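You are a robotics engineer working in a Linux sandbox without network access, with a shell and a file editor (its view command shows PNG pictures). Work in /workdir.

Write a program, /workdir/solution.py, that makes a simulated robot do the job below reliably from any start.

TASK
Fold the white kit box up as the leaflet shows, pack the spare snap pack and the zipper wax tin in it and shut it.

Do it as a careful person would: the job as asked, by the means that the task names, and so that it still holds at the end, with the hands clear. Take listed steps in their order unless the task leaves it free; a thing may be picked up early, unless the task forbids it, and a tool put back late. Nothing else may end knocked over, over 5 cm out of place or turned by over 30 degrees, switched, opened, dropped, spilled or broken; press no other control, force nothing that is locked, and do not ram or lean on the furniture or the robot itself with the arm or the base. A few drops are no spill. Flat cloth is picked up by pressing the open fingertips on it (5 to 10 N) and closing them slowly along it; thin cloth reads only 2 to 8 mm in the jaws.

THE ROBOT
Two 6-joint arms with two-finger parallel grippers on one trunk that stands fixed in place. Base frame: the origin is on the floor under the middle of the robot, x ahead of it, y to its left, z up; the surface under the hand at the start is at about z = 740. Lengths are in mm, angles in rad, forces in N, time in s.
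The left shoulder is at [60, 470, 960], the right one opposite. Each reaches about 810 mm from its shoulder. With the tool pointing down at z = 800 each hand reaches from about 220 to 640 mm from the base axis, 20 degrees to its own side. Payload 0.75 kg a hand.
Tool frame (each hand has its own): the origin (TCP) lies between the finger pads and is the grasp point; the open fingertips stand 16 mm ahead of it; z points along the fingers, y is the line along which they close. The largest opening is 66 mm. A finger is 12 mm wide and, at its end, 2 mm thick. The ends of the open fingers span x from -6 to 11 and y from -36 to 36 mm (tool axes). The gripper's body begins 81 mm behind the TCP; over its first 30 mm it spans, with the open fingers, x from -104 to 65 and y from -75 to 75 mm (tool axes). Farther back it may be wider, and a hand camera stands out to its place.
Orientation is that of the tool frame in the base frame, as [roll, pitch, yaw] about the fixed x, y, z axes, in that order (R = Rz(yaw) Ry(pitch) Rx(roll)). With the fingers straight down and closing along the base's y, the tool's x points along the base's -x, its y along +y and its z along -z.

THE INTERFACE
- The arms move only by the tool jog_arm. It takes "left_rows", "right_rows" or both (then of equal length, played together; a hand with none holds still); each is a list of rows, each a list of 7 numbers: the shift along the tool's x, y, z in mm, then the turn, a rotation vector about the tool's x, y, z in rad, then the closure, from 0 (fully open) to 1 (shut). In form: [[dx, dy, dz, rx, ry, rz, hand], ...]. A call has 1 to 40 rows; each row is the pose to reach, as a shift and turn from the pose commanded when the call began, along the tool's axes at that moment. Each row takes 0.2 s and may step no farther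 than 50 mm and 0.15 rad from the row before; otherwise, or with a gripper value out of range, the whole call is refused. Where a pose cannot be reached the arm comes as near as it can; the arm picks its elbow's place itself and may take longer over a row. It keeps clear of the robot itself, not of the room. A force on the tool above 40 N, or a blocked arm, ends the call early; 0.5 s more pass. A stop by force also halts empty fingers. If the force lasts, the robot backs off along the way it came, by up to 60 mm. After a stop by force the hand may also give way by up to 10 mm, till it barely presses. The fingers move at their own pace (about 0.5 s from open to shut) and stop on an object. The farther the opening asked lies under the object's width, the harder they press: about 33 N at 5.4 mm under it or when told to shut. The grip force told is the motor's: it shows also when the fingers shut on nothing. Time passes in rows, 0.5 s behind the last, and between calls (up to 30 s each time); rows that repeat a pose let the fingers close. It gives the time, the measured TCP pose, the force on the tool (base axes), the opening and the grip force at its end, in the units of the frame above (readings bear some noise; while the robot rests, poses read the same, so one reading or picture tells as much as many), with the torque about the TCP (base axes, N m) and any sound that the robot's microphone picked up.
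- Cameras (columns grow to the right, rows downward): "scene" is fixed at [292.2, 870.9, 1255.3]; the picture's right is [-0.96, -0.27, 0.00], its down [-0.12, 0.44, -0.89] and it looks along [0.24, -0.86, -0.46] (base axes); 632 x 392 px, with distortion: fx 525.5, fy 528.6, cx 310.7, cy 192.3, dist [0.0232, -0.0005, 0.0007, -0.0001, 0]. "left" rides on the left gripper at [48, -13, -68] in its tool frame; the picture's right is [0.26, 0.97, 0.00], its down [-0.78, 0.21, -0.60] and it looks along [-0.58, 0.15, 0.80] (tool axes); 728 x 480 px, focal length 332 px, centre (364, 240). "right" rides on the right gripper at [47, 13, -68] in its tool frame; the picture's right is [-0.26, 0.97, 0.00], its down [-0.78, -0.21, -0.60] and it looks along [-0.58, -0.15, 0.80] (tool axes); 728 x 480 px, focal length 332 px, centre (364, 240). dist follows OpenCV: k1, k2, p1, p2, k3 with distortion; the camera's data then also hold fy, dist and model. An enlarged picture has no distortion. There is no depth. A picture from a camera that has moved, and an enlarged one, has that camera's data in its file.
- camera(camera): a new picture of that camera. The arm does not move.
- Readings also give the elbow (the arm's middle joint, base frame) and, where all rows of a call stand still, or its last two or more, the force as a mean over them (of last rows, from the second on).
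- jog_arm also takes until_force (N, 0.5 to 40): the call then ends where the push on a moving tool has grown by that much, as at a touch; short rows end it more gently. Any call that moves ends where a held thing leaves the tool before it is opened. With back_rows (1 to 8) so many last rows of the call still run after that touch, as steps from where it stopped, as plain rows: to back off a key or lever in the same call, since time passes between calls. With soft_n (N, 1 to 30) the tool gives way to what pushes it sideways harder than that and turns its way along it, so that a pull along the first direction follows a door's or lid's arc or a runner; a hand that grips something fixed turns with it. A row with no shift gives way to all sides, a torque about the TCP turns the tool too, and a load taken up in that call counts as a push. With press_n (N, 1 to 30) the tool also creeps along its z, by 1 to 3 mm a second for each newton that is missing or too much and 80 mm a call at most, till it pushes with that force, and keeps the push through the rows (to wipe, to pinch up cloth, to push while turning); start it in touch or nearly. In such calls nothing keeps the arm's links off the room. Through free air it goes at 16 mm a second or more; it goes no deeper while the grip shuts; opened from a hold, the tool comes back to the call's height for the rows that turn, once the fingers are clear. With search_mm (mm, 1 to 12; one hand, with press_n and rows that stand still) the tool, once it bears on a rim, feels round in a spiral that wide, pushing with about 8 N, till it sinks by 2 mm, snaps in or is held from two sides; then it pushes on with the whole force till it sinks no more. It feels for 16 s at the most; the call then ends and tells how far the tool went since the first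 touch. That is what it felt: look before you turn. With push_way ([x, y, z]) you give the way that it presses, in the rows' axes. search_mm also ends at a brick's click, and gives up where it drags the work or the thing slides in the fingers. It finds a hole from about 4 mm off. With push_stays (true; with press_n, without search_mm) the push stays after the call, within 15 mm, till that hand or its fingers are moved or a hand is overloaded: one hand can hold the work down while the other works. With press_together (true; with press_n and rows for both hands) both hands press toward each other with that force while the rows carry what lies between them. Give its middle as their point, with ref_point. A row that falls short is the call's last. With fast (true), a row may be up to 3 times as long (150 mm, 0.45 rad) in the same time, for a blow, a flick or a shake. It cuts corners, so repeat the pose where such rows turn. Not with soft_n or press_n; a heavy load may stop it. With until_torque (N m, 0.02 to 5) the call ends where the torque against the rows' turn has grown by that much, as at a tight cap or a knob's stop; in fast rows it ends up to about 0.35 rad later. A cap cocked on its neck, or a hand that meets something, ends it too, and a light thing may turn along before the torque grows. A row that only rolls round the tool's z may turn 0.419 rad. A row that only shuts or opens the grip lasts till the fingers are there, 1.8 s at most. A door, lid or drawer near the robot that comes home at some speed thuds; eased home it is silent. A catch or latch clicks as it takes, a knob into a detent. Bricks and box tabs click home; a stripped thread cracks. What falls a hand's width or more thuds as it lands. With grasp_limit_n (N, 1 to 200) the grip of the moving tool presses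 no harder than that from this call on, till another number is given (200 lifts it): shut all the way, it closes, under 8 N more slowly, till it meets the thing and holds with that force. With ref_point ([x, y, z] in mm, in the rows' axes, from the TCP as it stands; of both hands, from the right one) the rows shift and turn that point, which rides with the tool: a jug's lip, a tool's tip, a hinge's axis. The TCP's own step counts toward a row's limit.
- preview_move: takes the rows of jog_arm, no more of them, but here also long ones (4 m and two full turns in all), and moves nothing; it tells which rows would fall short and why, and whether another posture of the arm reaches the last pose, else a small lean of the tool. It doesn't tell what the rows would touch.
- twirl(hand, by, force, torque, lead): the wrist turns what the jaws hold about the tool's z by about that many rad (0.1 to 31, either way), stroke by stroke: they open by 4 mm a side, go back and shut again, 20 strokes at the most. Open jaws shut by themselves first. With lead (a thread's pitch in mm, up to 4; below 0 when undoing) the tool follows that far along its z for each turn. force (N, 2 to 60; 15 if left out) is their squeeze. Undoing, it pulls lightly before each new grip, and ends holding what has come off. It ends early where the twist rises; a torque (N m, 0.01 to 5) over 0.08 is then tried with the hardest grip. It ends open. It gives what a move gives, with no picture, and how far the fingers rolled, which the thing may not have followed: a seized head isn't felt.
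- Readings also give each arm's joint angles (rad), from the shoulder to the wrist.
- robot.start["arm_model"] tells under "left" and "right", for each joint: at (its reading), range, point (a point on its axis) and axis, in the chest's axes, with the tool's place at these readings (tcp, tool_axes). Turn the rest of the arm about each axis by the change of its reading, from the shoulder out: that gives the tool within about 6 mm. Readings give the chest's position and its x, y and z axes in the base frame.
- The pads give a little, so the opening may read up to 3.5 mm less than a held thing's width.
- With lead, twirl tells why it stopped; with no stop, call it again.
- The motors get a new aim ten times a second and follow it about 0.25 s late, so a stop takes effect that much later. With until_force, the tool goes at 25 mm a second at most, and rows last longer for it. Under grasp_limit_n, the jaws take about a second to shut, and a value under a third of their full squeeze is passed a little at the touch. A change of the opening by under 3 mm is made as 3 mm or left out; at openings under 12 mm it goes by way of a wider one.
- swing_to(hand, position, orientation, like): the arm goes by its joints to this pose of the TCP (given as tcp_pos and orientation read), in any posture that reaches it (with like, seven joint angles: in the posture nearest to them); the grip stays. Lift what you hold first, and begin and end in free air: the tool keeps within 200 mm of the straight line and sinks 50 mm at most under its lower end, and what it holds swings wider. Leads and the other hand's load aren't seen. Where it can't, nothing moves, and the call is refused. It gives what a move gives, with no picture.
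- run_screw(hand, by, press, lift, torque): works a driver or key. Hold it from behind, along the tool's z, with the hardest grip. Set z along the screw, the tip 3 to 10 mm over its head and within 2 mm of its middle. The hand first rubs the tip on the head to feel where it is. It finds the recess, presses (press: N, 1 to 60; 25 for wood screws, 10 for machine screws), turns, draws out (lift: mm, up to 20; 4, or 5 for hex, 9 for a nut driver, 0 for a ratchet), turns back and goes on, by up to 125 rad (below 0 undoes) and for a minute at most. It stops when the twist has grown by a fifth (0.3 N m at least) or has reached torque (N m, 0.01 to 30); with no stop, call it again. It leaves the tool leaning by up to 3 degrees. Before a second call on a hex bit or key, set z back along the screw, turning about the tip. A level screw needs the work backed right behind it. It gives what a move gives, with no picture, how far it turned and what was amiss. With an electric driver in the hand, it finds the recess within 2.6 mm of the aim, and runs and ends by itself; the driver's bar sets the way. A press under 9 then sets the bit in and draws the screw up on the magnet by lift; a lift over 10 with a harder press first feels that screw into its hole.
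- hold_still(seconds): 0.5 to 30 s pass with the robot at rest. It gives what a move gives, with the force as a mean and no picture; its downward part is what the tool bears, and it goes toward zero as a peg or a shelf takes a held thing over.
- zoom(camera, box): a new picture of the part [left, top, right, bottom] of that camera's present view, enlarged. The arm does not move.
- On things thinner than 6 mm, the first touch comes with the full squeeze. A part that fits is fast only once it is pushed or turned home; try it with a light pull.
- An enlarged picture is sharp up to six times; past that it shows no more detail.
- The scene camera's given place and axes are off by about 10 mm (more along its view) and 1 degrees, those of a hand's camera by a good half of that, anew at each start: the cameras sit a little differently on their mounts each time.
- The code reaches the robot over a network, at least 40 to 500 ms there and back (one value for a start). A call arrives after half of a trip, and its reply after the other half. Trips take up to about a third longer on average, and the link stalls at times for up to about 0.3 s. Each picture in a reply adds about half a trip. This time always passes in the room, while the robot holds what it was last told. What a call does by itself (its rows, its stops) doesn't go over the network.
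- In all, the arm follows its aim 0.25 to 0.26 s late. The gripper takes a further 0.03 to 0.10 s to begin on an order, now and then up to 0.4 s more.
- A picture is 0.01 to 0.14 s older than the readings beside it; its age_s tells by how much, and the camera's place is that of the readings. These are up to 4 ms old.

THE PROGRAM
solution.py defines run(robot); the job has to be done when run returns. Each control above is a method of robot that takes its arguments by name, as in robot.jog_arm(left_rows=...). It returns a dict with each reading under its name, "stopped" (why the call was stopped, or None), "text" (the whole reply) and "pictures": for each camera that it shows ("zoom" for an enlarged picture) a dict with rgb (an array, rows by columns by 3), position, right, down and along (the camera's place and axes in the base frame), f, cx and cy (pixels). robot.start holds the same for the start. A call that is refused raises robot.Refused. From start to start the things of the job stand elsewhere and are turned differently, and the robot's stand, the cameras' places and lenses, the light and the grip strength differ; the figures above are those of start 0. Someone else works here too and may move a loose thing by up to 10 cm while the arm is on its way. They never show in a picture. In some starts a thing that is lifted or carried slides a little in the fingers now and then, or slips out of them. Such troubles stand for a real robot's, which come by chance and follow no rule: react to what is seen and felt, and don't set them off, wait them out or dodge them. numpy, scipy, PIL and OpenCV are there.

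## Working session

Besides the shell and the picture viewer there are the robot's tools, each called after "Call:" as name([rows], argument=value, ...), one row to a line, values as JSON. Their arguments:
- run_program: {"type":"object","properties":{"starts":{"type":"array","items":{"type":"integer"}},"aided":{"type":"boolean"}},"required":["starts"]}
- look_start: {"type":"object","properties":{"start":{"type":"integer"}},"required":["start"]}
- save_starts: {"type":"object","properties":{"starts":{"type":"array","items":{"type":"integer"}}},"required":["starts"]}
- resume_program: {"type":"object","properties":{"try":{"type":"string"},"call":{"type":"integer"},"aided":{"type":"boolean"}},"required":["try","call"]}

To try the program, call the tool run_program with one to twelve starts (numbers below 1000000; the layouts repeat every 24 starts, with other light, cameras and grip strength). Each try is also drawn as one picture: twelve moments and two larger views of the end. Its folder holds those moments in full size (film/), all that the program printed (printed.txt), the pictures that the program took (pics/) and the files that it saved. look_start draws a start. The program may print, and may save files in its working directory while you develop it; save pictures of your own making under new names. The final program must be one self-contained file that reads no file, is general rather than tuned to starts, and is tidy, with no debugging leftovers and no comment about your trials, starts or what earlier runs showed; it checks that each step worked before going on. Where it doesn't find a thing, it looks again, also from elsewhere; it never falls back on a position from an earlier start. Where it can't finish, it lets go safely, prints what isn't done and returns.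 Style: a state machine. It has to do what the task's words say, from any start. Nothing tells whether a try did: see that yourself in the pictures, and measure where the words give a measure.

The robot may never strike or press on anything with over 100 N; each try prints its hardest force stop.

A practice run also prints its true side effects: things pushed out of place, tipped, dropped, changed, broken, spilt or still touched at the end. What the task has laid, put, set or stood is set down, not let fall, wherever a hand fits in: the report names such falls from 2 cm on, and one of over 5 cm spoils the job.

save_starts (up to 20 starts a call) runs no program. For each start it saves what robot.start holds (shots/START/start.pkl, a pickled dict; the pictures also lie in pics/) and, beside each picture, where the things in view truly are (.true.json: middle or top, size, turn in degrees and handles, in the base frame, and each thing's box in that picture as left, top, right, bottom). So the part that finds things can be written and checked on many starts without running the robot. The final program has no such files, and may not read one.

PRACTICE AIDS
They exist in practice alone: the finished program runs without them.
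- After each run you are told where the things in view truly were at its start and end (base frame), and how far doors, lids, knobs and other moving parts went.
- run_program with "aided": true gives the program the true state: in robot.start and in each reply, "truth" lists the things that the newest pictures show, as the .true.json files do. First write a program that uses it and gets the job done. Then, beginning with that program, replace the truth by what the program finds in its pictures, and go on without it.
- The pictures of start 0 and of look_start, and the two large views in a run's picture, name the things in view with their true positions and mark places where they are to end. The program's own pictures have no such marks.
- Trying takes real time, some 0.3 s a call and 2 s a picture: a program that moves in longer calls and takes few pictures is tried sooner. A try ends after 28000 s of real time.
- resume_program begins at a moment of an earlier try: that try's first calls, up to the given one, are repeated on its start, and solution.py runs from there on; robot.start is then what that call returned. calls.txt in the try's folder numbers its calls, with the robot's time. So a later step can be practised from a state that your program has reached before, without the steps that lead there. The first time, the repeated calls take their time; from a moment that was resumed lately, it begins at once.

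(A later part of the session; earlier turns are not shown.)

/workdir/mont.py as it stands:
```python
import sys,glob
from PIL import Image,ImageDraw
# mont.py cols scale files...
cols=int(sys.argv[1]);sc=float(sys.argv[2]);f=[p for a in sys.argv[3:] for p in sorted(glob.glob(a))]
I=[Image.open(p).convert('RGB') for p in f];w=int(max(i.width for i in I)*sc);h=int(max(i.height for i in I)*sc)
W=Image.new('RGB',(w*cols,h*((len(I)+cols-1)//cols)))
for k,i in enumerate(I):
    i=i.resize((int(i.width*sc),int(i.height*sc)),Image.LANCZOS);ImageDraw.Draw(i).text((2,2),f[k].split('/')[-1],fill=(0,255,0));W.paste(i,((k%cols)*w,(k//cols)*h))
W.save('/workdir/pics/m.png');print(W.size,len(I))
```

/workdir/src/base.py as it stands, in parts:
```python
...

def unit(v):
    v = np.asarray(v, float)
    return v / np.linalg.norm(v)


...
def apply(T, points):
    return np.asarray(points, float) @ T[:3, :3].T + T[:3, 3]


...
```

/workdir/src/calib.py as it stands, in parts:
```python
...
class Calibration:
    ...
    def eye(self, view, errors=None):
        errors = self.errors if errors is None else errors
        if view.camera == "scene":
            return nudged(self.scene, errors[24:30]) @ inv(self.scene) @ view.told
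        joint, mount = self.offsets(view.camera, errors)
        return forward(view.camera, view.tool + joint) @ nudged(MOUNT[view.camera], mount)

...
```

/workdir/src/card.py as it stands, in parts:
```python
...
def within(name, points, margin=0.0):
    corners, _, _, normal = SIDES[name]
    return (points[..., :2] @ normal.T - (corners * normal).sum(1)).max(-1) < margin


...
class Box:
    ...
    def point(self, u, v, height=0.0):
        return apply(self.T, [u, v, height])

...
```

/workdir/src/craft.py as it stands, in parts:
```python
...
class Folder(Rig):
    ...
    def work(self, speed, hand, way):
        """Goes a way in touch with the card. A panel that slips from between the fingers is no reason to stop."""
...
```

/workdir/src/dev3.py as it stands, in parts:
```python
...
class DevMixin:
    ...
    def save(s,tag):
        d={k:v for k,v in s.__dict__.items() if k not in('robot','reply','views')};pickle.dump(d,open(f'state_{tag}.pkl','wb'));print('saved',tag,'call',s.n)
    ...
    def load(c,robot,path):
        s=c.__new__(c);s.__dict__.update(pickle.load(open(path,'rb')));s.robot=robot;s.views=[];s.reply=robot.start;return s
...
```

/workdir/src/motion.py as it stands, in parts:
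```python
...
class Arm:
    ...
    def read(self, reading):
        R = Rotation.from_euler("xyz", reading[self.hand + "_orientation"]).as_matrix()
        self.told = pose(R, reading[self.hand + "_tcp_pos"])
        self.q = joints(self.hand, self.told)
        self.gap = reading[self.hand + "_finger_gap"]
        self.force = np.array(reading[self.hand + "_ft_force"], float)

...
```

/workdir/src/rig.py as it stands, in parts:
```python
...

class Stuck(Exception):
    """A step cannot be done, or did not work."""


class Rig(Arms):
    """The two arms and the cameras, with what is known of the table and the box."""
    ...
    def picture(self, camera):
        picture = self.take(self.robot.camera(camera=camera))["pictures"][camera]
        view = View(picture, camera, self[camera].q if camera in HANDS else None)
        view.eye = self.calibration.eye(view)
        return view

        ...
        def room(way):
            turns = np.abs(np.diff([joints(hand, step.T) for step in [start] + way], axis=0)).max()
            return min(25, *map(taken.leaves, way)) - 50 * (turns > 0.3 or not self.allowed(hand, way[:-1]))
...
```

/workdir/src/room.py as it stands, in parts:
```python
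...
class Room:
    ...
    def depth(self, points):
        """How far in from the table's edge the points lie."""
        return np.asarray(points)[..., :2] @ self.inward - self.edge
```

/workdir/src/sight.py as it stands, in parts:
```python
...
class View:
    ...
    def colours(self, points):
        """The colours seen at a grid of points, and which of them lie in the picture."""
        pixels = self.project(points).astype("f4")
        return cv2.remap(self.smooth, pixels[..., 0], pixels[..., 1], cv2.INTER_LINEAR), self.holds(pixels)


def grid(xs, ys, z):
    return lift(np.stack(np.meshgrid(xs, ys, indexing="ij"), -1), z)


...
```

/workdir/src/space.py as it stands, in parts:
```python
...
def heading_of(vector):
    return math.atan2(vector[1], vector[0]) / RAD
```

Call:
resume_program(try="052_start15", call=355, aided=true)

```text
start 15: the program ran to its end; ended at 951 s after 113 calls; force stops 0; side effects: none; picture: runs/057_start15/film.png
truly, at the start (base frame, mm): white kit box middle [457.0, 19.0, 741.0], turned 12.0 degrees; spare snap pack middle [515.0, -270.0, 749.0], turned -14.0 degrees; white kit box inside top [457.0, 21.0, 743.0], turned 12.0 degrees; zipper wax tin middle [335.0, -247.0, 749.0], turned 66.0 degrees; white kit box left back ear middle [326.0, 86.0, 741.0], turned to 0.0 degrees (shut 90.0, open 0.0); white kit box left side middle [345.0, -4.0, 741.0], turned to 0.0 degrees (shut 90.0, open 0.0); white kit box left lid wing middle [318.0, 180.0, 741.0], turned to 0.0 degrees (shut 90.0, open 0.0); white kit box left front ear middle [365.0, -95.0, 741.0], turned to -0.0 degrees (shut 90.0, open 0.0); white kit box back wall middle [437.0, 112.0, 741.0], turned to -0.0 degrees (shut 90.0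, open 0.0); white kit box lid middle [419.0, 199.0, 741.0], turned to 0.0 degrees (shut 90.0, open 0.0); white kit box front wall middle [476.0, -73.0, 741.0], turned to -0.0 degrees (shut 90.0, open 0.0); white kit box wall top middle [483.0, -103.0, 741.0], turned to -0.0 degrees (shut 90.0, open 0.0); white kit box inner wall middle [489.0, -133.0, 741.0], turned to -0.0 degrees (shut 90.0, open 0.0); white kit box lid flap middle [401.0, 281.0, 741.0], turned to 0.0 degrees (shut 90.0, open 0.0); white kit box right back ear middle [549.0, 134.0, 741.0], turned to 0.0 degrees (shut 90.0, open 0.0); white kit box right side middle [569.0, 43.0, 741.0], turned to 0.0 degrees (shut 90.0, open 0.0)
truly, at the end (base frame, mm): white kit box middle [392.0, -69.0, 741.0], turned 20.0 degrees; spare snap pack middle [366.0, -83.0, 752.0], turned 19.0 degrees; white kit box wall top middle [414.0, -129.0, 796.0], turned to 93.5 degrees (shut 90.0, open 0.0); white kit box left side middle [311.0, -99.0, 769.0], turned to 89.9 degrees (shut 90.0, open 0.0); white kit box left lid wing middle [316.0, -92.0, 773.0], turned to 96.5 degrees (shut 90.0, open 0.0); white kit box front wall middle [415.0, -132.0, 769.0], turned to 89.5 degrees (shut 90.0, open 0.0); white kit box inner wall middle [413.0, -125.0, 769.0], turned to 85.7 degrees (shut 90.0, open 0.0); white kit box lid flap middle [411.0, -121.0, 767.0], turned to 84.6 degrees (shut 90.0, open 0.0); white kit box lid middle [390.0, -62.0, 793.0], turned to 95.2 degrees (shut 90.0, open 0.0); white kit box right front ear middle [468.0, -109.0, 769.0], turned to 89.6 degrees (shut 90.0, open 0.0); white kit box left back ear middle [317.0, -29.0, 769.0], turned to 89.5 degrees (shut 90.0, open 0.0); white kit box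 back wall middle [369.0, -6.0, 769.0], turned to 87.9 degrees (shut 90.0, open 0.0); white kit box right lid wing middle [466.0, -37.0, 773.0], turned to 95.4 degrees (shut 90.0, open 0.0); white kit box right side middle [474.0, -39.0, 769.0], turned to 89.8 degrees (shut 90.0, open 0.0); white kit box right back ear middle [424.0, 10.0, 769.0], turned to 89.6 degrees (shut 90.0, open 0.0); blue window panel middle [385.0, 565.0, 753.0], turned -90.0 degrees
truly, parts that move: white kit box left back ear turns from 90 (shut) to 0 (open) degrees: 0 at the start, 0 to 92.7 on the way, 89.5 at the end; white kit box left side turns from 90 (shut) to 0 (open) degrees: 0 at the start, 0 to 89.9 on the way, 89.9 at the end; white kit box left lid wing turns from 90 (shut) to 0 (open) degrees: 0 at the start, 0 to 98.1 on the way, 96.5 at the end; white kit box left front ear turns from 90 (shut) to 0 (open) degrees: -0 at the start, -0 to 89.6 on the way, 89.6 at the end; white kit box back wall turns from 90 (shut) to 0 (open) degrees: -0 at the start, -0 to 90.5 on the way, 87.9 at the end; white kit box lid turns from 90 (shut) to 0 (open) degrees: 0 at the start, -0.3 to 95.3 on the way, 95.2 at the end; white kit box front wall turns from 90 (shut) to 0 (open) degrees: -0 at the start, -0 to 89.5 on the way, 89.5 at the end; white kit box wall top turns from 90 (shut) to 0 (open) degrees: -0 at the start, -0 to 93.7 on the way, 93.5 at the end
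-0. ] [309. 163. 808.]
   probe #433 t=898 front=90 top=94 inner=86 back=69 lid=3 flap=60 w-=96 w+=96  tilt 0 true-est [-0.5  5.9  0.5]
       gap 0.0 F [-3.9  4.4  2.2] err [-1.6  0.4 -2.3]
   probe #435 t=902 front=90 top=94 inner=86 back=90 lid=36 flap=60 w-=96 w+=96  tilt 0 true-est [1.5 0.9 0.5]
       gap 0.0 F [-4.6  5.8  5.7] err [-0.2  0.7  0.9]
   probe #440 t=907 front=90 top=94 inner=86 back=90 lid=37 flap=60 w-=96 w+=96  tilt 0 true-est [ 1.5 -0.1  0.5]
       gap 0.0 F [-2.6  5.3  4.1] err [-0.   0.   0.1]
   probe #442 t=909 front=90 top=94 inner=86 back=90 lid=56 flap=60 w-=96 w+=96  tilt 0 true-est [ 1.5 -0.1  0.5]
       gap 0.0 F [-5.2  7.3  4.7] err [-0.9  0.8  0.3]
   probe #444 t=911 front=90 top=94 inner=86 back=90 lid=57 flap=63 w-=96 w+=96  tilt 0 true-est [ 1.5 -0.1  0.5]
       gap 0.0 F [ 1.1 -0.2  2.3] err [-0.8  0.8 -0.2]
   probe #446 t=913 front=90 top=94 inner=86 back=90 lid=57 flap=72 w-=96 w+=96  tilt 0 true-est [ 1.5 -0.1  0.5]
       gap 0.0 F [-6.4 -5.9  0.8] err [ 1.  -1.1 -0.4]
   probe #448 t=914 front=90 top=94 inner=86 back=90 lid=57 flap=89 w-=96 w+=96  tilt 0 true-est [ 1.5 -0.1  0.5]
       gap 0.0 F [-5.1 -7.4  1. ] err [ 1.2 -1.1 -2. ]
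   probe #450 t=916 front=90 top=94 inner=86 back=90 lid=57 flap=101 w-=96 w+=96  tilt 0 true-est [ 1.5 -0.1  0.5]
       gap 0.0 F [-4.7 -7.9  0.7] err [ 2.6 -4.1 -1.7]
   probe #452 t=918 front=90 top=94 inner=86 back=87 lid=77 flap=111 w-=96 w+=96  tilt 0 true-est [ 3.5 -4.1  0.5]
       gap 0.0 F [-4.3  6.2  5.3] err [-0.4 -0.3  0. ]
   probe #454 t=920 front=90 top=94 inner=86 back=87 lid=78 flap=95 w-=96 w+=96  tilt 0 true-est [ 3.5 -4.1  0.5]
       gap 0.0 F [-3.9  6.4  4. ] err [-0.3 -0.3 -0.5]
   probe #456 t=921 front=90 top=94 inner=86 back=88 lid=89 flap=90 w-=96 w+=96  tilt 0 true-est [ 3.5 -4.1  0.5]
       gap 0.0 F [-2.4  5.4  4.4] err [-0.3 -1.   1.4]
   probe #458 t=923 front=90 top=94 inner=86 back=88 lid=95 flap=84 w-=96 w+=96  tilt 0 true-est [ 0.5 -0.1 -0.5]
       gap 0.0 F [ 6.5 -8.7 16. ] err [-3.7  3.6 -5.4]
   probe #461 t=930 front=90 top=94 inner=86 back=88 lid=95 flap=85 w-=96 w+=95  tilt 0 true-est [-1.5  1.9 -0.5]
       gap 0.0 F [ 1.3 -1.7 -4.8] err [-5.3  4.5  4.8]
 #466 t=939 front=90 top=94 inner=86 back=88 lid=95 flap=85 w-=96 w+=95 moved [-1.9  0.4 -0.9] fit 0.86 tilt 0 true-est [0.4 1.6 0.4]
saved C call 466
 #468 t=950 front=90 top=94 inner=86 back=88 lid=95 flap=85 w-=96 w+=95 moved [ 0. -0. -0.] fit 0.87 tilt 0 true-est [0.3 1.6 0.4]
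```

```bash
cd /workdir; head -32 runs/057_start15/printed.txt
mkdir -p keep; cp -r src keep/src_057
```

```text
#holder right [-0. 15.]
#to right heading 112 pitch 58 cam [-0.3  0.8  0.5] [384. -45. 754.]
#to left heading -98 pitch 43 cam [-1.  -0.1  0.2] [235. 160. 780.]
   probe #370 t=788 front=90 top=94 inner=86 back=90 lid=9 flap=65 w-=96 w+=96  tilt 0 true-est [ 0.7 -3.7  1.2]
       gap 65.8 F [-4.6  5.   0.2] err [-1.1  1.2 -0.6]
 #378 t=807 front=90 top=94 inner=86 back=40 flap=60 w-=96 w+=96 moved [  4.1 -12.5   0.7] fit 0.48 tilt 0 true-est [-0.4  4.8  0.6]
saved U call 378
#to right heading 166 pitch 90 cam [ 1.  -0.2 -0. ] [ 513. -269.  743.]
   probe #386 t=821 front=90 top=94 inner=86 back=40 flap=60 w-=96 w+=96  tilt 0 true-est [-0.4  4.8  0.6]
       gap 44.9 F [ 5.1  2.5 -0.2] err [-3.1  1.3 -1.6]
   probe #388 t=822 front=90 top=94 inner=86 back=40 flap=60 w-=96 w+=96  tilt 0 true-est [-0.4  4.8  0.6]
       gap 44.9 F [-0.3  0.6 -5.5] err [2.8 0.6 0.2]
   probe #394 t=830 front=90 top=94 inner=86 back=40 flap=60 w-=96 w+=96  tilt 0 true-est [-0.4  4.8  0.6]
       gap 44.9 F [-0.2  0.6  3.7] err [-0.3 -2.2 -2.4]
 #399 t=842 front=90 top=94 inner=86 back=40 flap=60 w-=96 w+=96 moved [ 0.1 -0.2  0.1] fit 0.47 tilt 0 true-est [-0.5  5.   0.5]
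spare snap pack [-28.    0.8  12. ] -0.5195958033696897
#to right heading -24 pitch 80 cam [ 0.9 -0.4  0.2] [ 333. -246.  744.]
   probe #405 t=852 front=90 top=94 inner=86 back=40 flap=60 w-=96 w+=96  tilt 0 true-est [-0.5  5.   0.5]
       gap 48.7 F [-0.2 -0.6  7.9] err [-0.8 -0.1 -1.6]
   probe #407 t=854 front=90 top=94 inner=86 back=40 flap=60 w-=96 w+=96  tilt 0 true-est [-0.5  5.   0.5]
       gap 48.7 F [ 0.2  1.2 -6. ] err [-0.2  1.8 -2.2]
   probe #414 t=862 front=90 top=94 inner=86 back=40 flap=60 w-=96 w+=96  tilt 0 true-est [-0.5  5.   0.5]
       gap 48.7 F [-3.2 -4.8  8.4] err [-2.2 -0.1 -1.7]
 #419 t=874 front=90 top=94 inner=86 back=40 flap=60 w-=96 w+=96 moved [ 0.  0. -0.] fit 0.47 tilt 0 true-est [-0.5  5.9  0.5]
zipper wax tin [36.4  4.5 12. ] 89.48584723772832
saved P call 419
#roll 0 True [49, 60, 51, 39, 36, 31, 29, 24, 18, 14, 9] [44, 43, 27]
#holder right [ -0. -57.]
#to right heading 111 pitch 48 cam [ 0.3 -0.7 -0.7] [ 414. -125.  813.]
   probe #426 t=885 front=90 top=94 inner=86 back=39 flap=60 w-=96 w+=96  tilt 0 true-est [-0.5  5.9  0.5]
       gap 0.0 F [ 0.5 -0.4  0.9] err [ -2.9 -14.3 -15.6]
#to left heading -69 pitch 32 cam [-0.9 -0.4 -0. ] [309. 163. 808.]
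```

View /workdir/runs/057_start15/film.png

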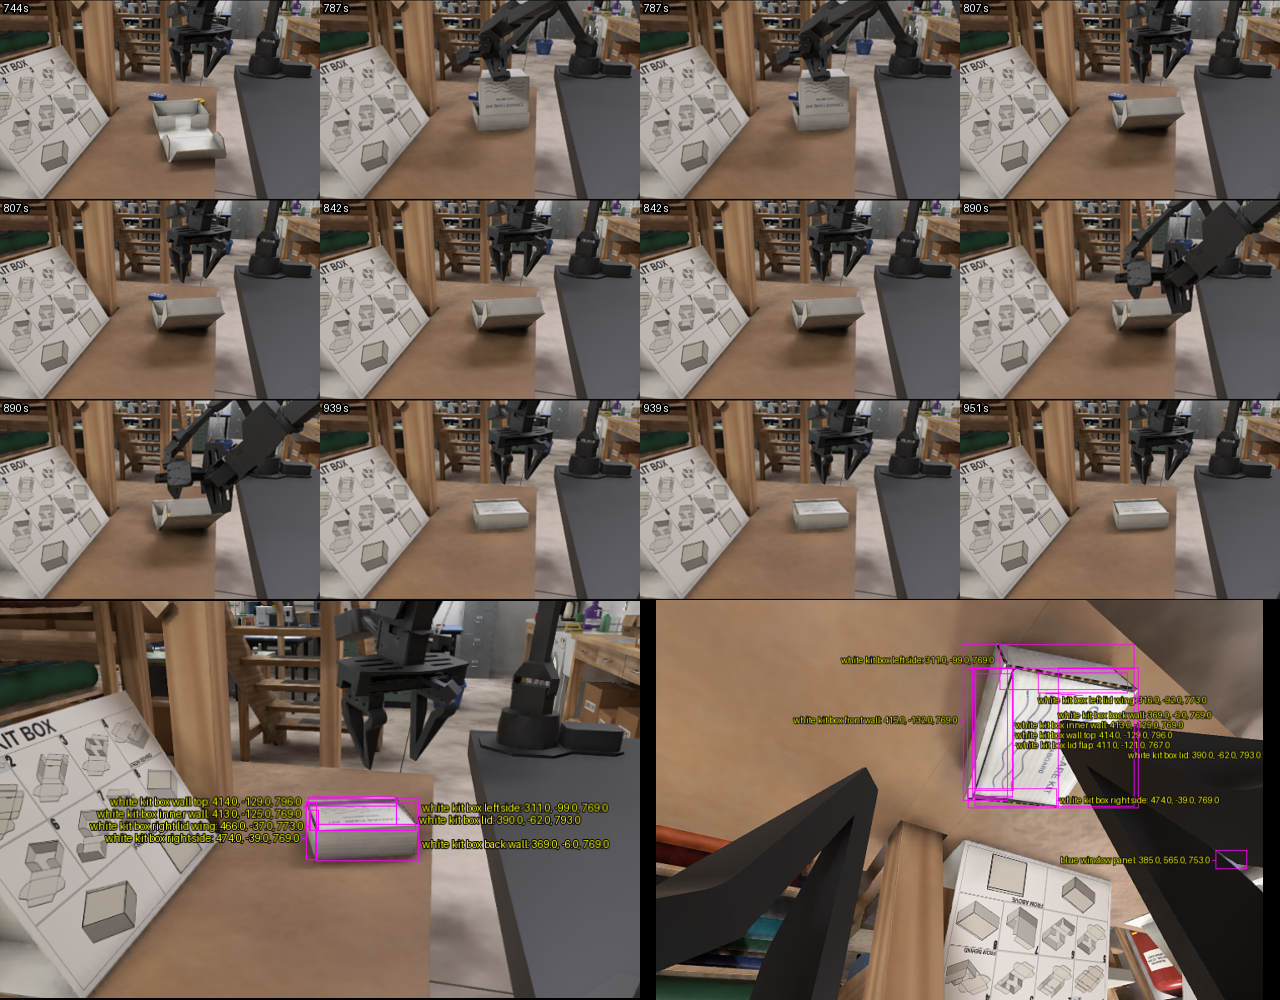

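```bash
cd /workdir; cat t5.py; python mont.py 5 0.6 $(for i in $(seq 0 23); do ls shots/$i/pics/*scene.png; done)
```

```text
import sys; sys.path.insert(0,'src')
from room import *
import pickle
from PIL import Image
S=pickle.load(open('scenes.pkl','rb'));T=[];rooms={}
for s in range(24):
    d=pickle.load(open(f'shots/{s}/start.pkl','rb'));v=View(d['pictures']['scene'],'scene');v.eye=S[s][0]
    R=Room(v,Box(S[s][1]));print(s,round(heading_of(R.inward)),round(R.edge),round(R.back),end=' | ');rooms[s]=R
    r=4.4;xs=np.arange(800,130,-r);ys=np.arange(520,-400,-r);G=grid(xs,ys,TABLE);im,ok=v.colours(G);im=(im*ok[...,None]).astype('u1').copy()
    D=R.depth(G);im[np.abs(D)<r/2]=(0,255,0);im[np.abs(D-R.back)<r/2]=(255,0,0)
    cv2.putText(im,str(s),(3,14),0,.5,(0,255,0),2);T.append(im)
Image.fromarray(np.vstack([np.hstack(T[i:i+6]) for i in range(0,24,6)])).save('pics/m.png');pickle.dump(rooms,open('rooms.pkl','wb'))
(1895, 1175) 24
```

View /workdir/pics/m.png

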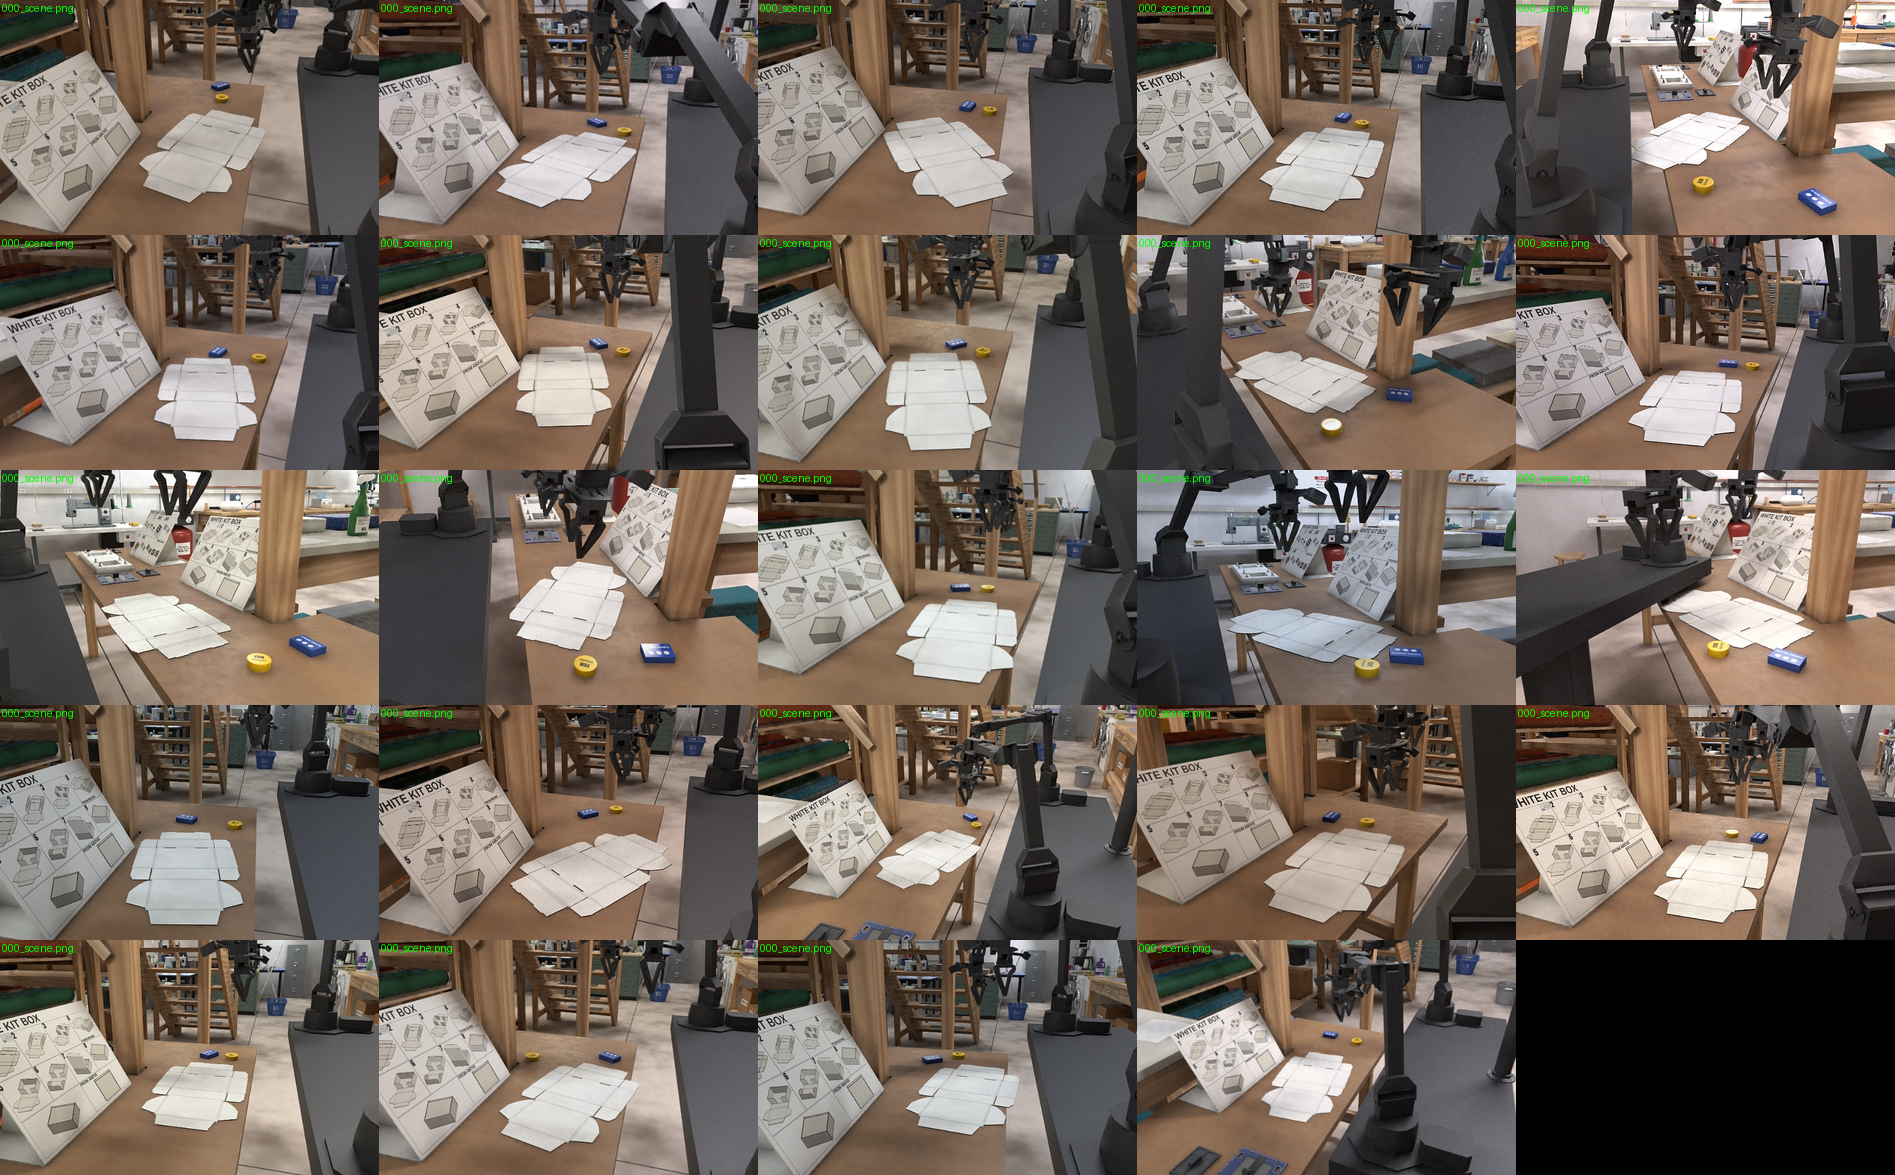

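```bash
cd /workdir; python t5.py
```

```text
0 0 310 365 | 1 0 260 340 | 2 0 260 376 | 3 0 261 354 | 4 0 175 446 | 5 0 258 366 | 6 -1 258 359 | 7 0 258 360 | 8 0 258 363 | 9 0 256 377 | 10 0 310 400 | 11 1 260 363 | 12 0 253 374 | 13 0 260 400 | 14 44 312 337 | 15 0 264 360 | 16 0 261 348 | 17 0 306 351 | 18 -58 -120 297 | 19 0 255 369 | 20 0 306 378 | 21 0 308 373 | 22 0 258 363 | 23 0 256 380 | 
```

View /workdir/pics/m.png

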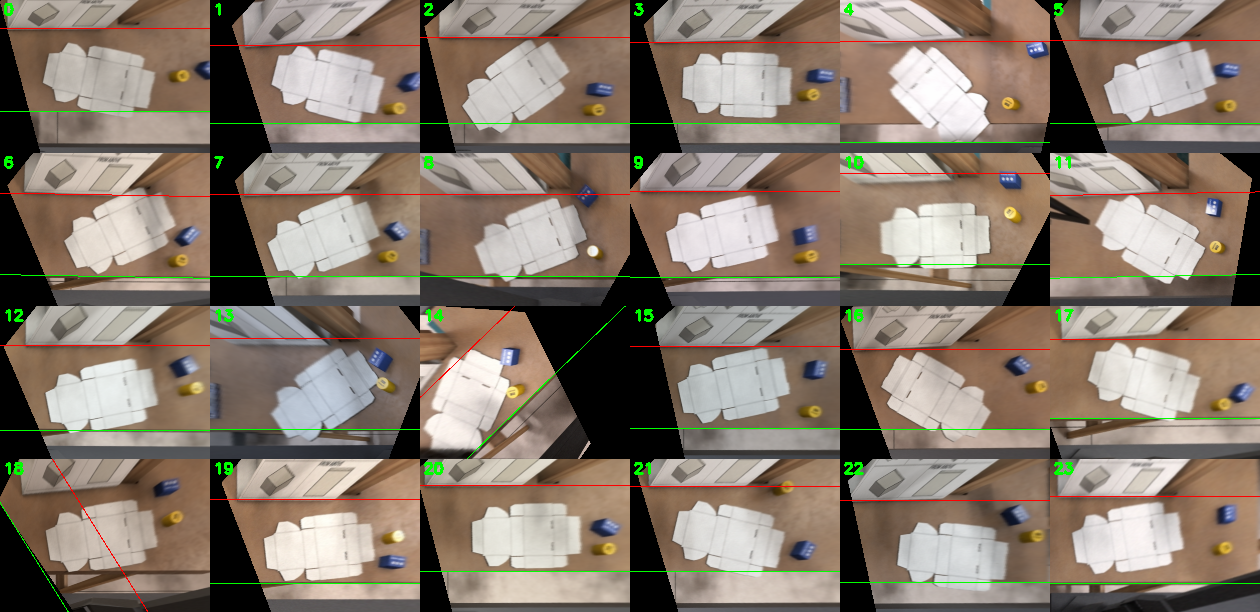

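```bash
cd /workdir; ls runs/*/state_cal.pkl; cat > t11.py <<'E'
import sys; sys.path.insert(0,'src')
from ops import *
from PIL import Image
rows=[]
for f in sys.argv[1:]:
    d=pickle.load(open(f,'rb'));c=d['calibration'];R=d['room'];T=[]
    views=[d['scene']]+[f.view for f in c.fits[1:]]
    for v in views:
        v.eye=c.eye(v);r=4.4;xs=np.arange(800,130,-r);ys=np.arange(480,-360,-r);G=grid(xs,ys,TABLE);im,ok=v.colours(G);im=(im*ok[...,None]).astype('u1').copy()
        D=R.depth(G);im[:,::4][np.abs(D[:,::4])<r/2]=(0,255,0);cv2.putText(im,str(v.eye[:3,3].round()),(3,12),0,.35,(0,255,0),1);T.append(im)
    T+=[T[0]*0]*(9-len(T));rows.append(np.hstack(T))
Image.fromarray(np.vstack(rows)).save('pics/m.png')
E
python t11.py runs/028_start*/state_cal.pkl runs/038_start20/state_cal.pkl runs/039_start15/state_cal.pkl
```

```text
runs/028_start16/state_cal.pkl
runs/028_start20/state_cal.pkl
runs/028_start3/state_cal.pkl
runs/028_start7/state_cal.pkl
runs/038_start15/state_cal.pkl
runs/038_start20/state_cal.pkl
runs/039_start15/state_cal.pkl
```

View /workdir/pics/m.png

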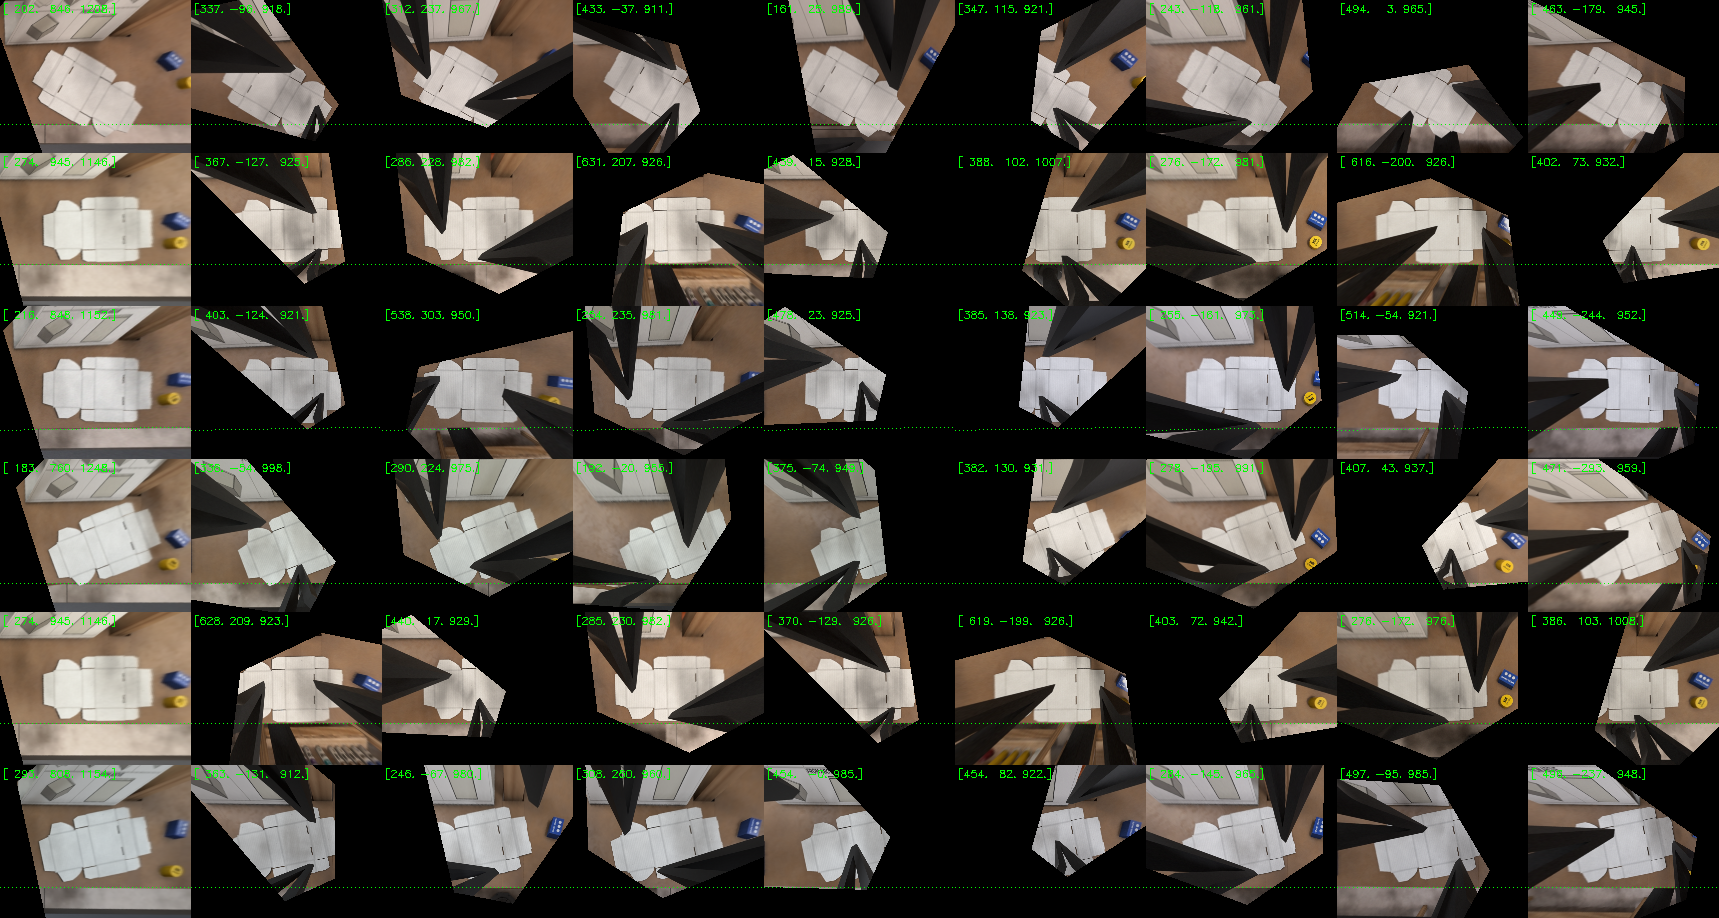

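```bash
cd /workdir; cp src/room.py /tmp/room_old.py; cat > src/room.py <<'E'
from space import *
from scipy import ndimage
# ---8<---
# ---------------------------------------------------------------- the table


def borders(view, box):
    """Where the table's colour ends in a view: rows of x, y, the way to the table, and how pale it is beyond."""
    cell = 2.5
    points = grid(*(box.point(0, 50)[k] + np.arange(-420, 420, cell) for k in (0, 1)), TABLE)
    colours, seen = view.colours(points)
    flat = apply(inv(box.T), points)
    card = np.any([within(name, flat, 6) for name in PANELS], 0)
    logs = np.log(colours + 8)
    look = np.stack([logs[..., 0] - logs[..., 2], logs[..., 0] - logs[..., 1], logs.mean(-1)], -1)
    around = ndimage.binary_dilation(card, iterations=20) & ~card & seen & (colours.max(-1) > 0.33 * view.white)
    if around.sum() < 200:
        return np.empty((0, 5))
    unlike = look - np.median(look[around], 0)
    wood = np.exp(-0.5 * ((unlike / [0.2, 0.12, 0.45]) ** 2).sum(-1))
    slopes = np.array([ndimage.gaussian_filter(look / [0.1, 0.06, 0.15], (1, 1, 0), order) for order in ((1, 0, 0), (0, 1, 0))])
    strength = np.linalg.norm(slopes, axis=(0, 3))
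    i, j = np.nonzero((strength > 0.35) & ndimage.binary_erosion(seen & ~card, iterations=4))
    way = np.array([ndimage.gaussian_filter(wood, 1.5, order)[i, j] for order in ((1, 0), (0, 1))])
    way /= np.linalg.norm(way, axis=0) + 1e-9

    def beside(image, cells):
        return map_coordinates(image, np.array([i, j]) + cells * way, order=1)
    crest = (strength[i, j] >= beside(strength, 1)) & (strength[i, j] > beside(strength, -1))
    keep = crest & (beside(wood, 3) > 0.4) & (beside(wood, 3) > beside(wood, -3) + 0.15)
    pale = (beside(unlike[..., 0], -3) < -0.15) & (beside(logs[..., 2], -3) > beside(logs[..., 2], 3) + 0.25)
    return np.column_stack([points[i, j, :2], way.T, pale])[keep]


def straight_line(marks, angles, middle, nearest, farthest):
    """The direction across the line that most of the marks lie on, and those marks."""
    best = (np.array([1.0, 0.0]), marks[:0])
    for angle in angles:
        way = np.array([math.cos(angle * RAD), math.sin(angle * RAD)])
        facing = marks[marks[:, 2:4] @ way > 0.9]
        distance = (middle - facing[:, :2]) @ way
        counts, bounds = np.histogram(distance, np.arange(nearest, farthest, 2.0))
        on = np.abs(distance - bounds[np.convolve(counts, [1, 2, 1], "same").argmax()] - 1) < 3
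        if on.sum() > len(best[1]):
            best = (way, facing[on])
    return best


class Room:
    """The free strip of the table, between its near edge and whatever stands at its back."""

    def __init__(self, views, box):
        marks, middle = np.vstack([borders(view, box) for view in views]), box.point(0, 50)[:2]
        self.inward, on_edge = straight_line(marks, np.arange(-70, 70.1, 0.5), middle, 30, 330)
        self.sure = len(on_edge) > 30
        if self.sure:
            across = np.linalg.svd(on_edge[:, :2] - on_edge[:, :2].mean(0), full_matrices=False)[2][1]
            self.inward = across * np.sign(across @ self.inward)
            self.edge = (on_edge[:, :2] @ self.inward).mean()
            angles = heading_of(-self.inward) + np.arange(-12, 12.1, 1.0)
            _, at_back = straight_line(marks[marks[:, 4] > 0], angles, middle, 110, 400)
            self.back = np.percentile(self.depth(at_back), 3) if len(at_back) > 25 else self.depth(middle) + 250

    def depth(self, points):
        """How far in from the table's edge the points lie."""
        return np.asarray(points)[..., :2] @ self.inward - self.edge
E
sed -i 's/R=Room(v,Box(S\[s\]\[1\]))/R=Room([v],Box(S[s][1]))/' t5.py; time python t5.py; cat > t12.py <<'E'
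import sys; sys.path.insert(0,'src')
from ops import *
for f in sys.argv[1:]:
    d=pickle.load(open(f,'rb'));c=d['calibration'];views=[d['scene']]+[f.view for f in c.fits[1:]]
    for v in views: v.eye=c.eye(v)
    o=[]
    for V in [views]+[[v] for v in views]:
        R=Room(V,d['box']);o.append(f'{heading_of(R.inward):.1f}/{R.edge:.0f}/{R.back:.0f}' if R.sure else '-')
    print(f[5:16],*o)
E
echo; python t12.py runs/*/state_cal.pkl
```

```text
0 0 309 362 | 1 0 257 341 | 2 0 259 375 | 3 0 256 358 | 4 0 174 436 | 5 -1 256 366 | 6 0 251 365 | 7 0 256 361 | 8 0 260 353 | 9 0 260 373 | 10 0 309 356 | 11 1 260 350 | 12 0 251 374 | 13 0 261 368 | 14 44 311 331 | 15 0 261 363 | 16 0 258 351 | 17 0 305 346 | 18 0 295 354 | 19 0 253 368 | 20 0 307 375 | 21 0 308 372 | 22 0 259 358 | 23 0 260 373 | 
028_start16 -0.4/257/345 0.3/254/353 - 29.3/365/280 -0.4/258/344 0.7/199/417 - -11.4/266/286 -0.3/258/386 0.4/119/487
028_start20 0.1/310/377 0.0/309/378 - 31.1/329/346 -4.9/298/409 0.0/314/375 0.2/311/403 -24.3/310/340 58.0/158/384 0.0/311/402
028_start3/ 0.2/267/351 0.7/263/357 - 0.6/268/416 6.5/278/353 - - -16.0/276/223 0.1/266/347 0.3/267/353
028_start7/ -0.4/254/354 0.2/251/361 0.3/256/359 27.5/344/294 1.4/255/367 -0.0/256/355 - -23.6/318/311 -0.1/257/417 0.0/121/490
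038_start15 -0.7/261/361 -0.4/261/363 - -0.6/260/367 0.1/262/363 - -0.8/261/360 -0.7/262/362 -20.3/317/329 -
038_start20 0.1/310/377 0.0/309/378 -4.6/299/409 -0.0/314/372 31.1/333/343 - 58.1/159/382 0.3/310/404 -23.0/318/337 0.0/311/402
039_start15 -0.7/261/362 -0.5/261/363 - -0.8/260/366 -1.1/260/363 - - -20.1/315/333 -0.8/262/360 -0.5/262/363
real	0m5.923s
user	0m5.279s
sys	0m0.458s
```

View /workdir/pics/m.png

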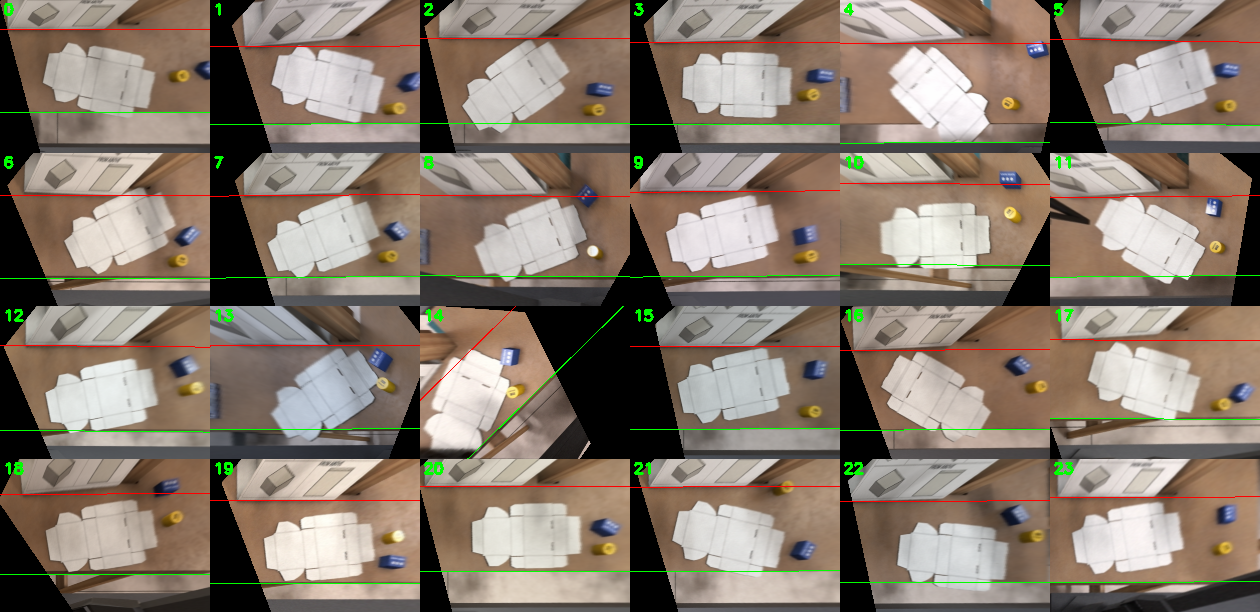

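```bash
cd /workdir; python - <<'E'
s=open('src/room.py').read()
s=s.replace('''    colours, seen = view.colours(points)
    flat =''','''    colours, seen = view.colours(points)
    seen &= points[..., 0] > STAND[0] + 15
    if view.camera in HANDS:
        seen &= colours.max(-1) > 0.33 * view.white
    flat =''')
old=s[s.index("        marks, middle = np.vstack"):s.index("    def depth(self")]
new='''        found, middle = [borders(view, box) for view in views], box.point(0, 50)[:2]
        if not self.find_edge(np.vstack(found), middle, np.arange(-70, 70.1, 0.5), 30):
            raise Stuck("the table's edge is not to be seen")
        # From outside the table its side face shows too, and passes for more of the top.
        from_above = [marks for marks, view in zip(found, views) if self.depth(view.eye[:3, 3]) > -30]
        self.find_edge(np.vstack(from_above + [found[0][:0]]), middle, heading_of(self.inward) + np.arange(-2, 2.1, 0.5), 100)
        marks = np.vstack(found)
        _, at_back = straight_line(marks[marks[:, 4] > 0], heading_of(-self.inward) + np.arange(-12, 13), middle, 110, 400)
        self.back = np.percentile(self.depth(at_back), 3) if len(at_back) > 25 else self.depth(middle) + 250

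    def find_edge(self, marks, middle, angles, least):
        way, on_edge = straight_line(marks, angles, middle, 30, 330)
        if len(on_edge) >= least:
            across = np.linalg.svd(on_edge[:, :2] - on_edge[:, :2].mean(0), full_matrices=False)[2][1]
            self.inward = across * np.sign(across @ way)
            self.edge = (on_edge[:, :2] @ self.inward).mean()
        return len(on_edge) >= least

'''
s=s.replace(old,new)
open('src/room.py','w').write(s)
s=open('src/rig.py').read()
stuck='''class Stuck(Exception):
    """A step cannot be done, or did not work."""


'''
s=s.replace(stuck,'')
open('src/rig.py','w').write(s)
s=open('src/base.py').read()
s=s.replace("def unit(v):",stuck+"def unit(v):")
open('src/base.py','w').write(s)
E
sed -i "s/for V in \[views\]+\[\[v\] for v in views\]:/for V in [views,views[:1]]:/; s/ if R.sure else '-'//" t12.py; python t5.py; echo; python t12.py runs/*/state_cal.pkl
```

```text
0 0 309 362 | 1 0 257 341 | 2 0 259 375 | 3 0 256 358 | 4 0 257 355 | 5 -1 256 366 | 6 0 251 365 | 7 0 256 361 | 8 0 260 353 | 9 0 260 373 | 10 0 309 356 | 11 1 260 350 | 12 0 251 374 | 13 0 261 368 | 14 44 311 331 | 15 0 261 363 | 16 0 258 351 | 17 0 305 346 | 18 0 295 354 | 19 0 253 368 | 20 0 307 375 | 21 0 308 372 | 22 0 259 358 | 23 0 260 373 | 
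028_start16 -0.3/258/345 0.3/254/353
028_start20 -0.2/312/372 0.0/309/378
028_start3/ 0.3/267/350 0.7/263/357
028_start7/ -0.1/256/355 0.2/251/361
038_start15 -0.7/262/363 -0.4/261/363
038_start20 -0.2/313/372 0.0/309/378
039_start15 -0.7/261/362 -0.5/261/363
```

```bash
cd /workdir
cat > t13.py <<'E'
import sys; sys.path.insert(0,'src')
from room import *
import pickle,json,glob
from PIL import Image
T=[]
for s in range(24):
    d=pickle.load(open(f'shots/{s}/start.pkl','rb'));row=[]
    for cam in ('scene','right'):
        th=json.load(open(glob.glob(f'shots/{s}/pics/*{cam}*.true.json')[0]))['things'];im=np.asarray(d['pictures'][cam]['rgb'])
        for n in ('spare snap pack','zipper wax tin'):
            t=[t for t in th if t['name']==n]
            if not t: row.append(np.zeros((100,100,3),'u1'));continue
            l,u,r,b=t[0]['box'];c=((l+r)/2,(u+b)/2);w=int(max(r-l,b-u)*1.5)
            row.append(cv2.resize(cv2.getRectSubPix(im,(w,w),c),(100,100),interpolation=cv2.INTER_CUBIC))
    a=np.hstack(row);L=np.log(a.astype('f4')+8);m=np.zeros_like(a)
    m[...,2]=np.clip((L[...,2]-L[...,0]>.35)*127+(L[...,2]-L[...,0]>.6)*128,0,255);y=L[...,1]-L[...,2];m[...,0]=m[...,1]=(y>.6)*127+(y>.85)*128
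    T.append(np.vstack([a,m]))
Image.fromarray(np.vstack([np.hstack(T[i:i+4]) for i in range(0,24,4)])).save('pics/m.png')
E
python t13.py
```

```text
Traceback (most recent call last):
  File "/workdir/t13.py", line 13, in <module>
    l,u,r,b=t[0]['box'];c=((l+r)/2,(u+b)/2);w=int(max(r-l,b-u)*1.5)
            ~~~~^^^^^^^
KeyError: 'box'
```

View /workdir/pics/m.png

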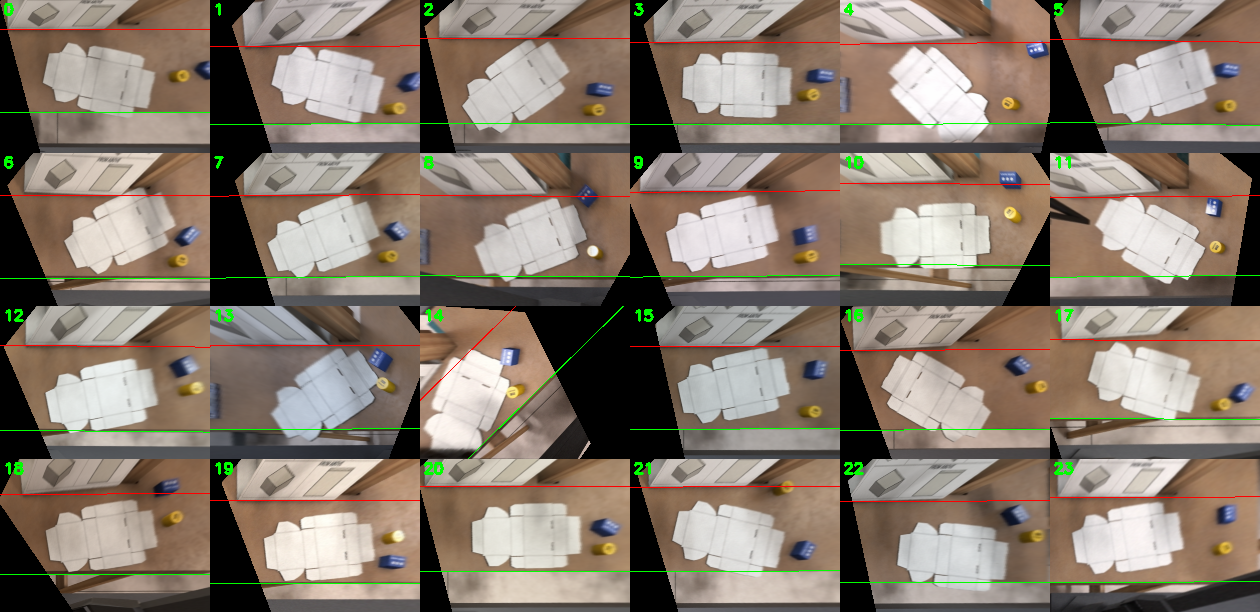

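```bash
cd /workdir; sed -i "s/if t\['name'\]==n\]/if t['name']==n and 'box' in t]/" t13.py; python t13.py
```

```text
(no output)
```

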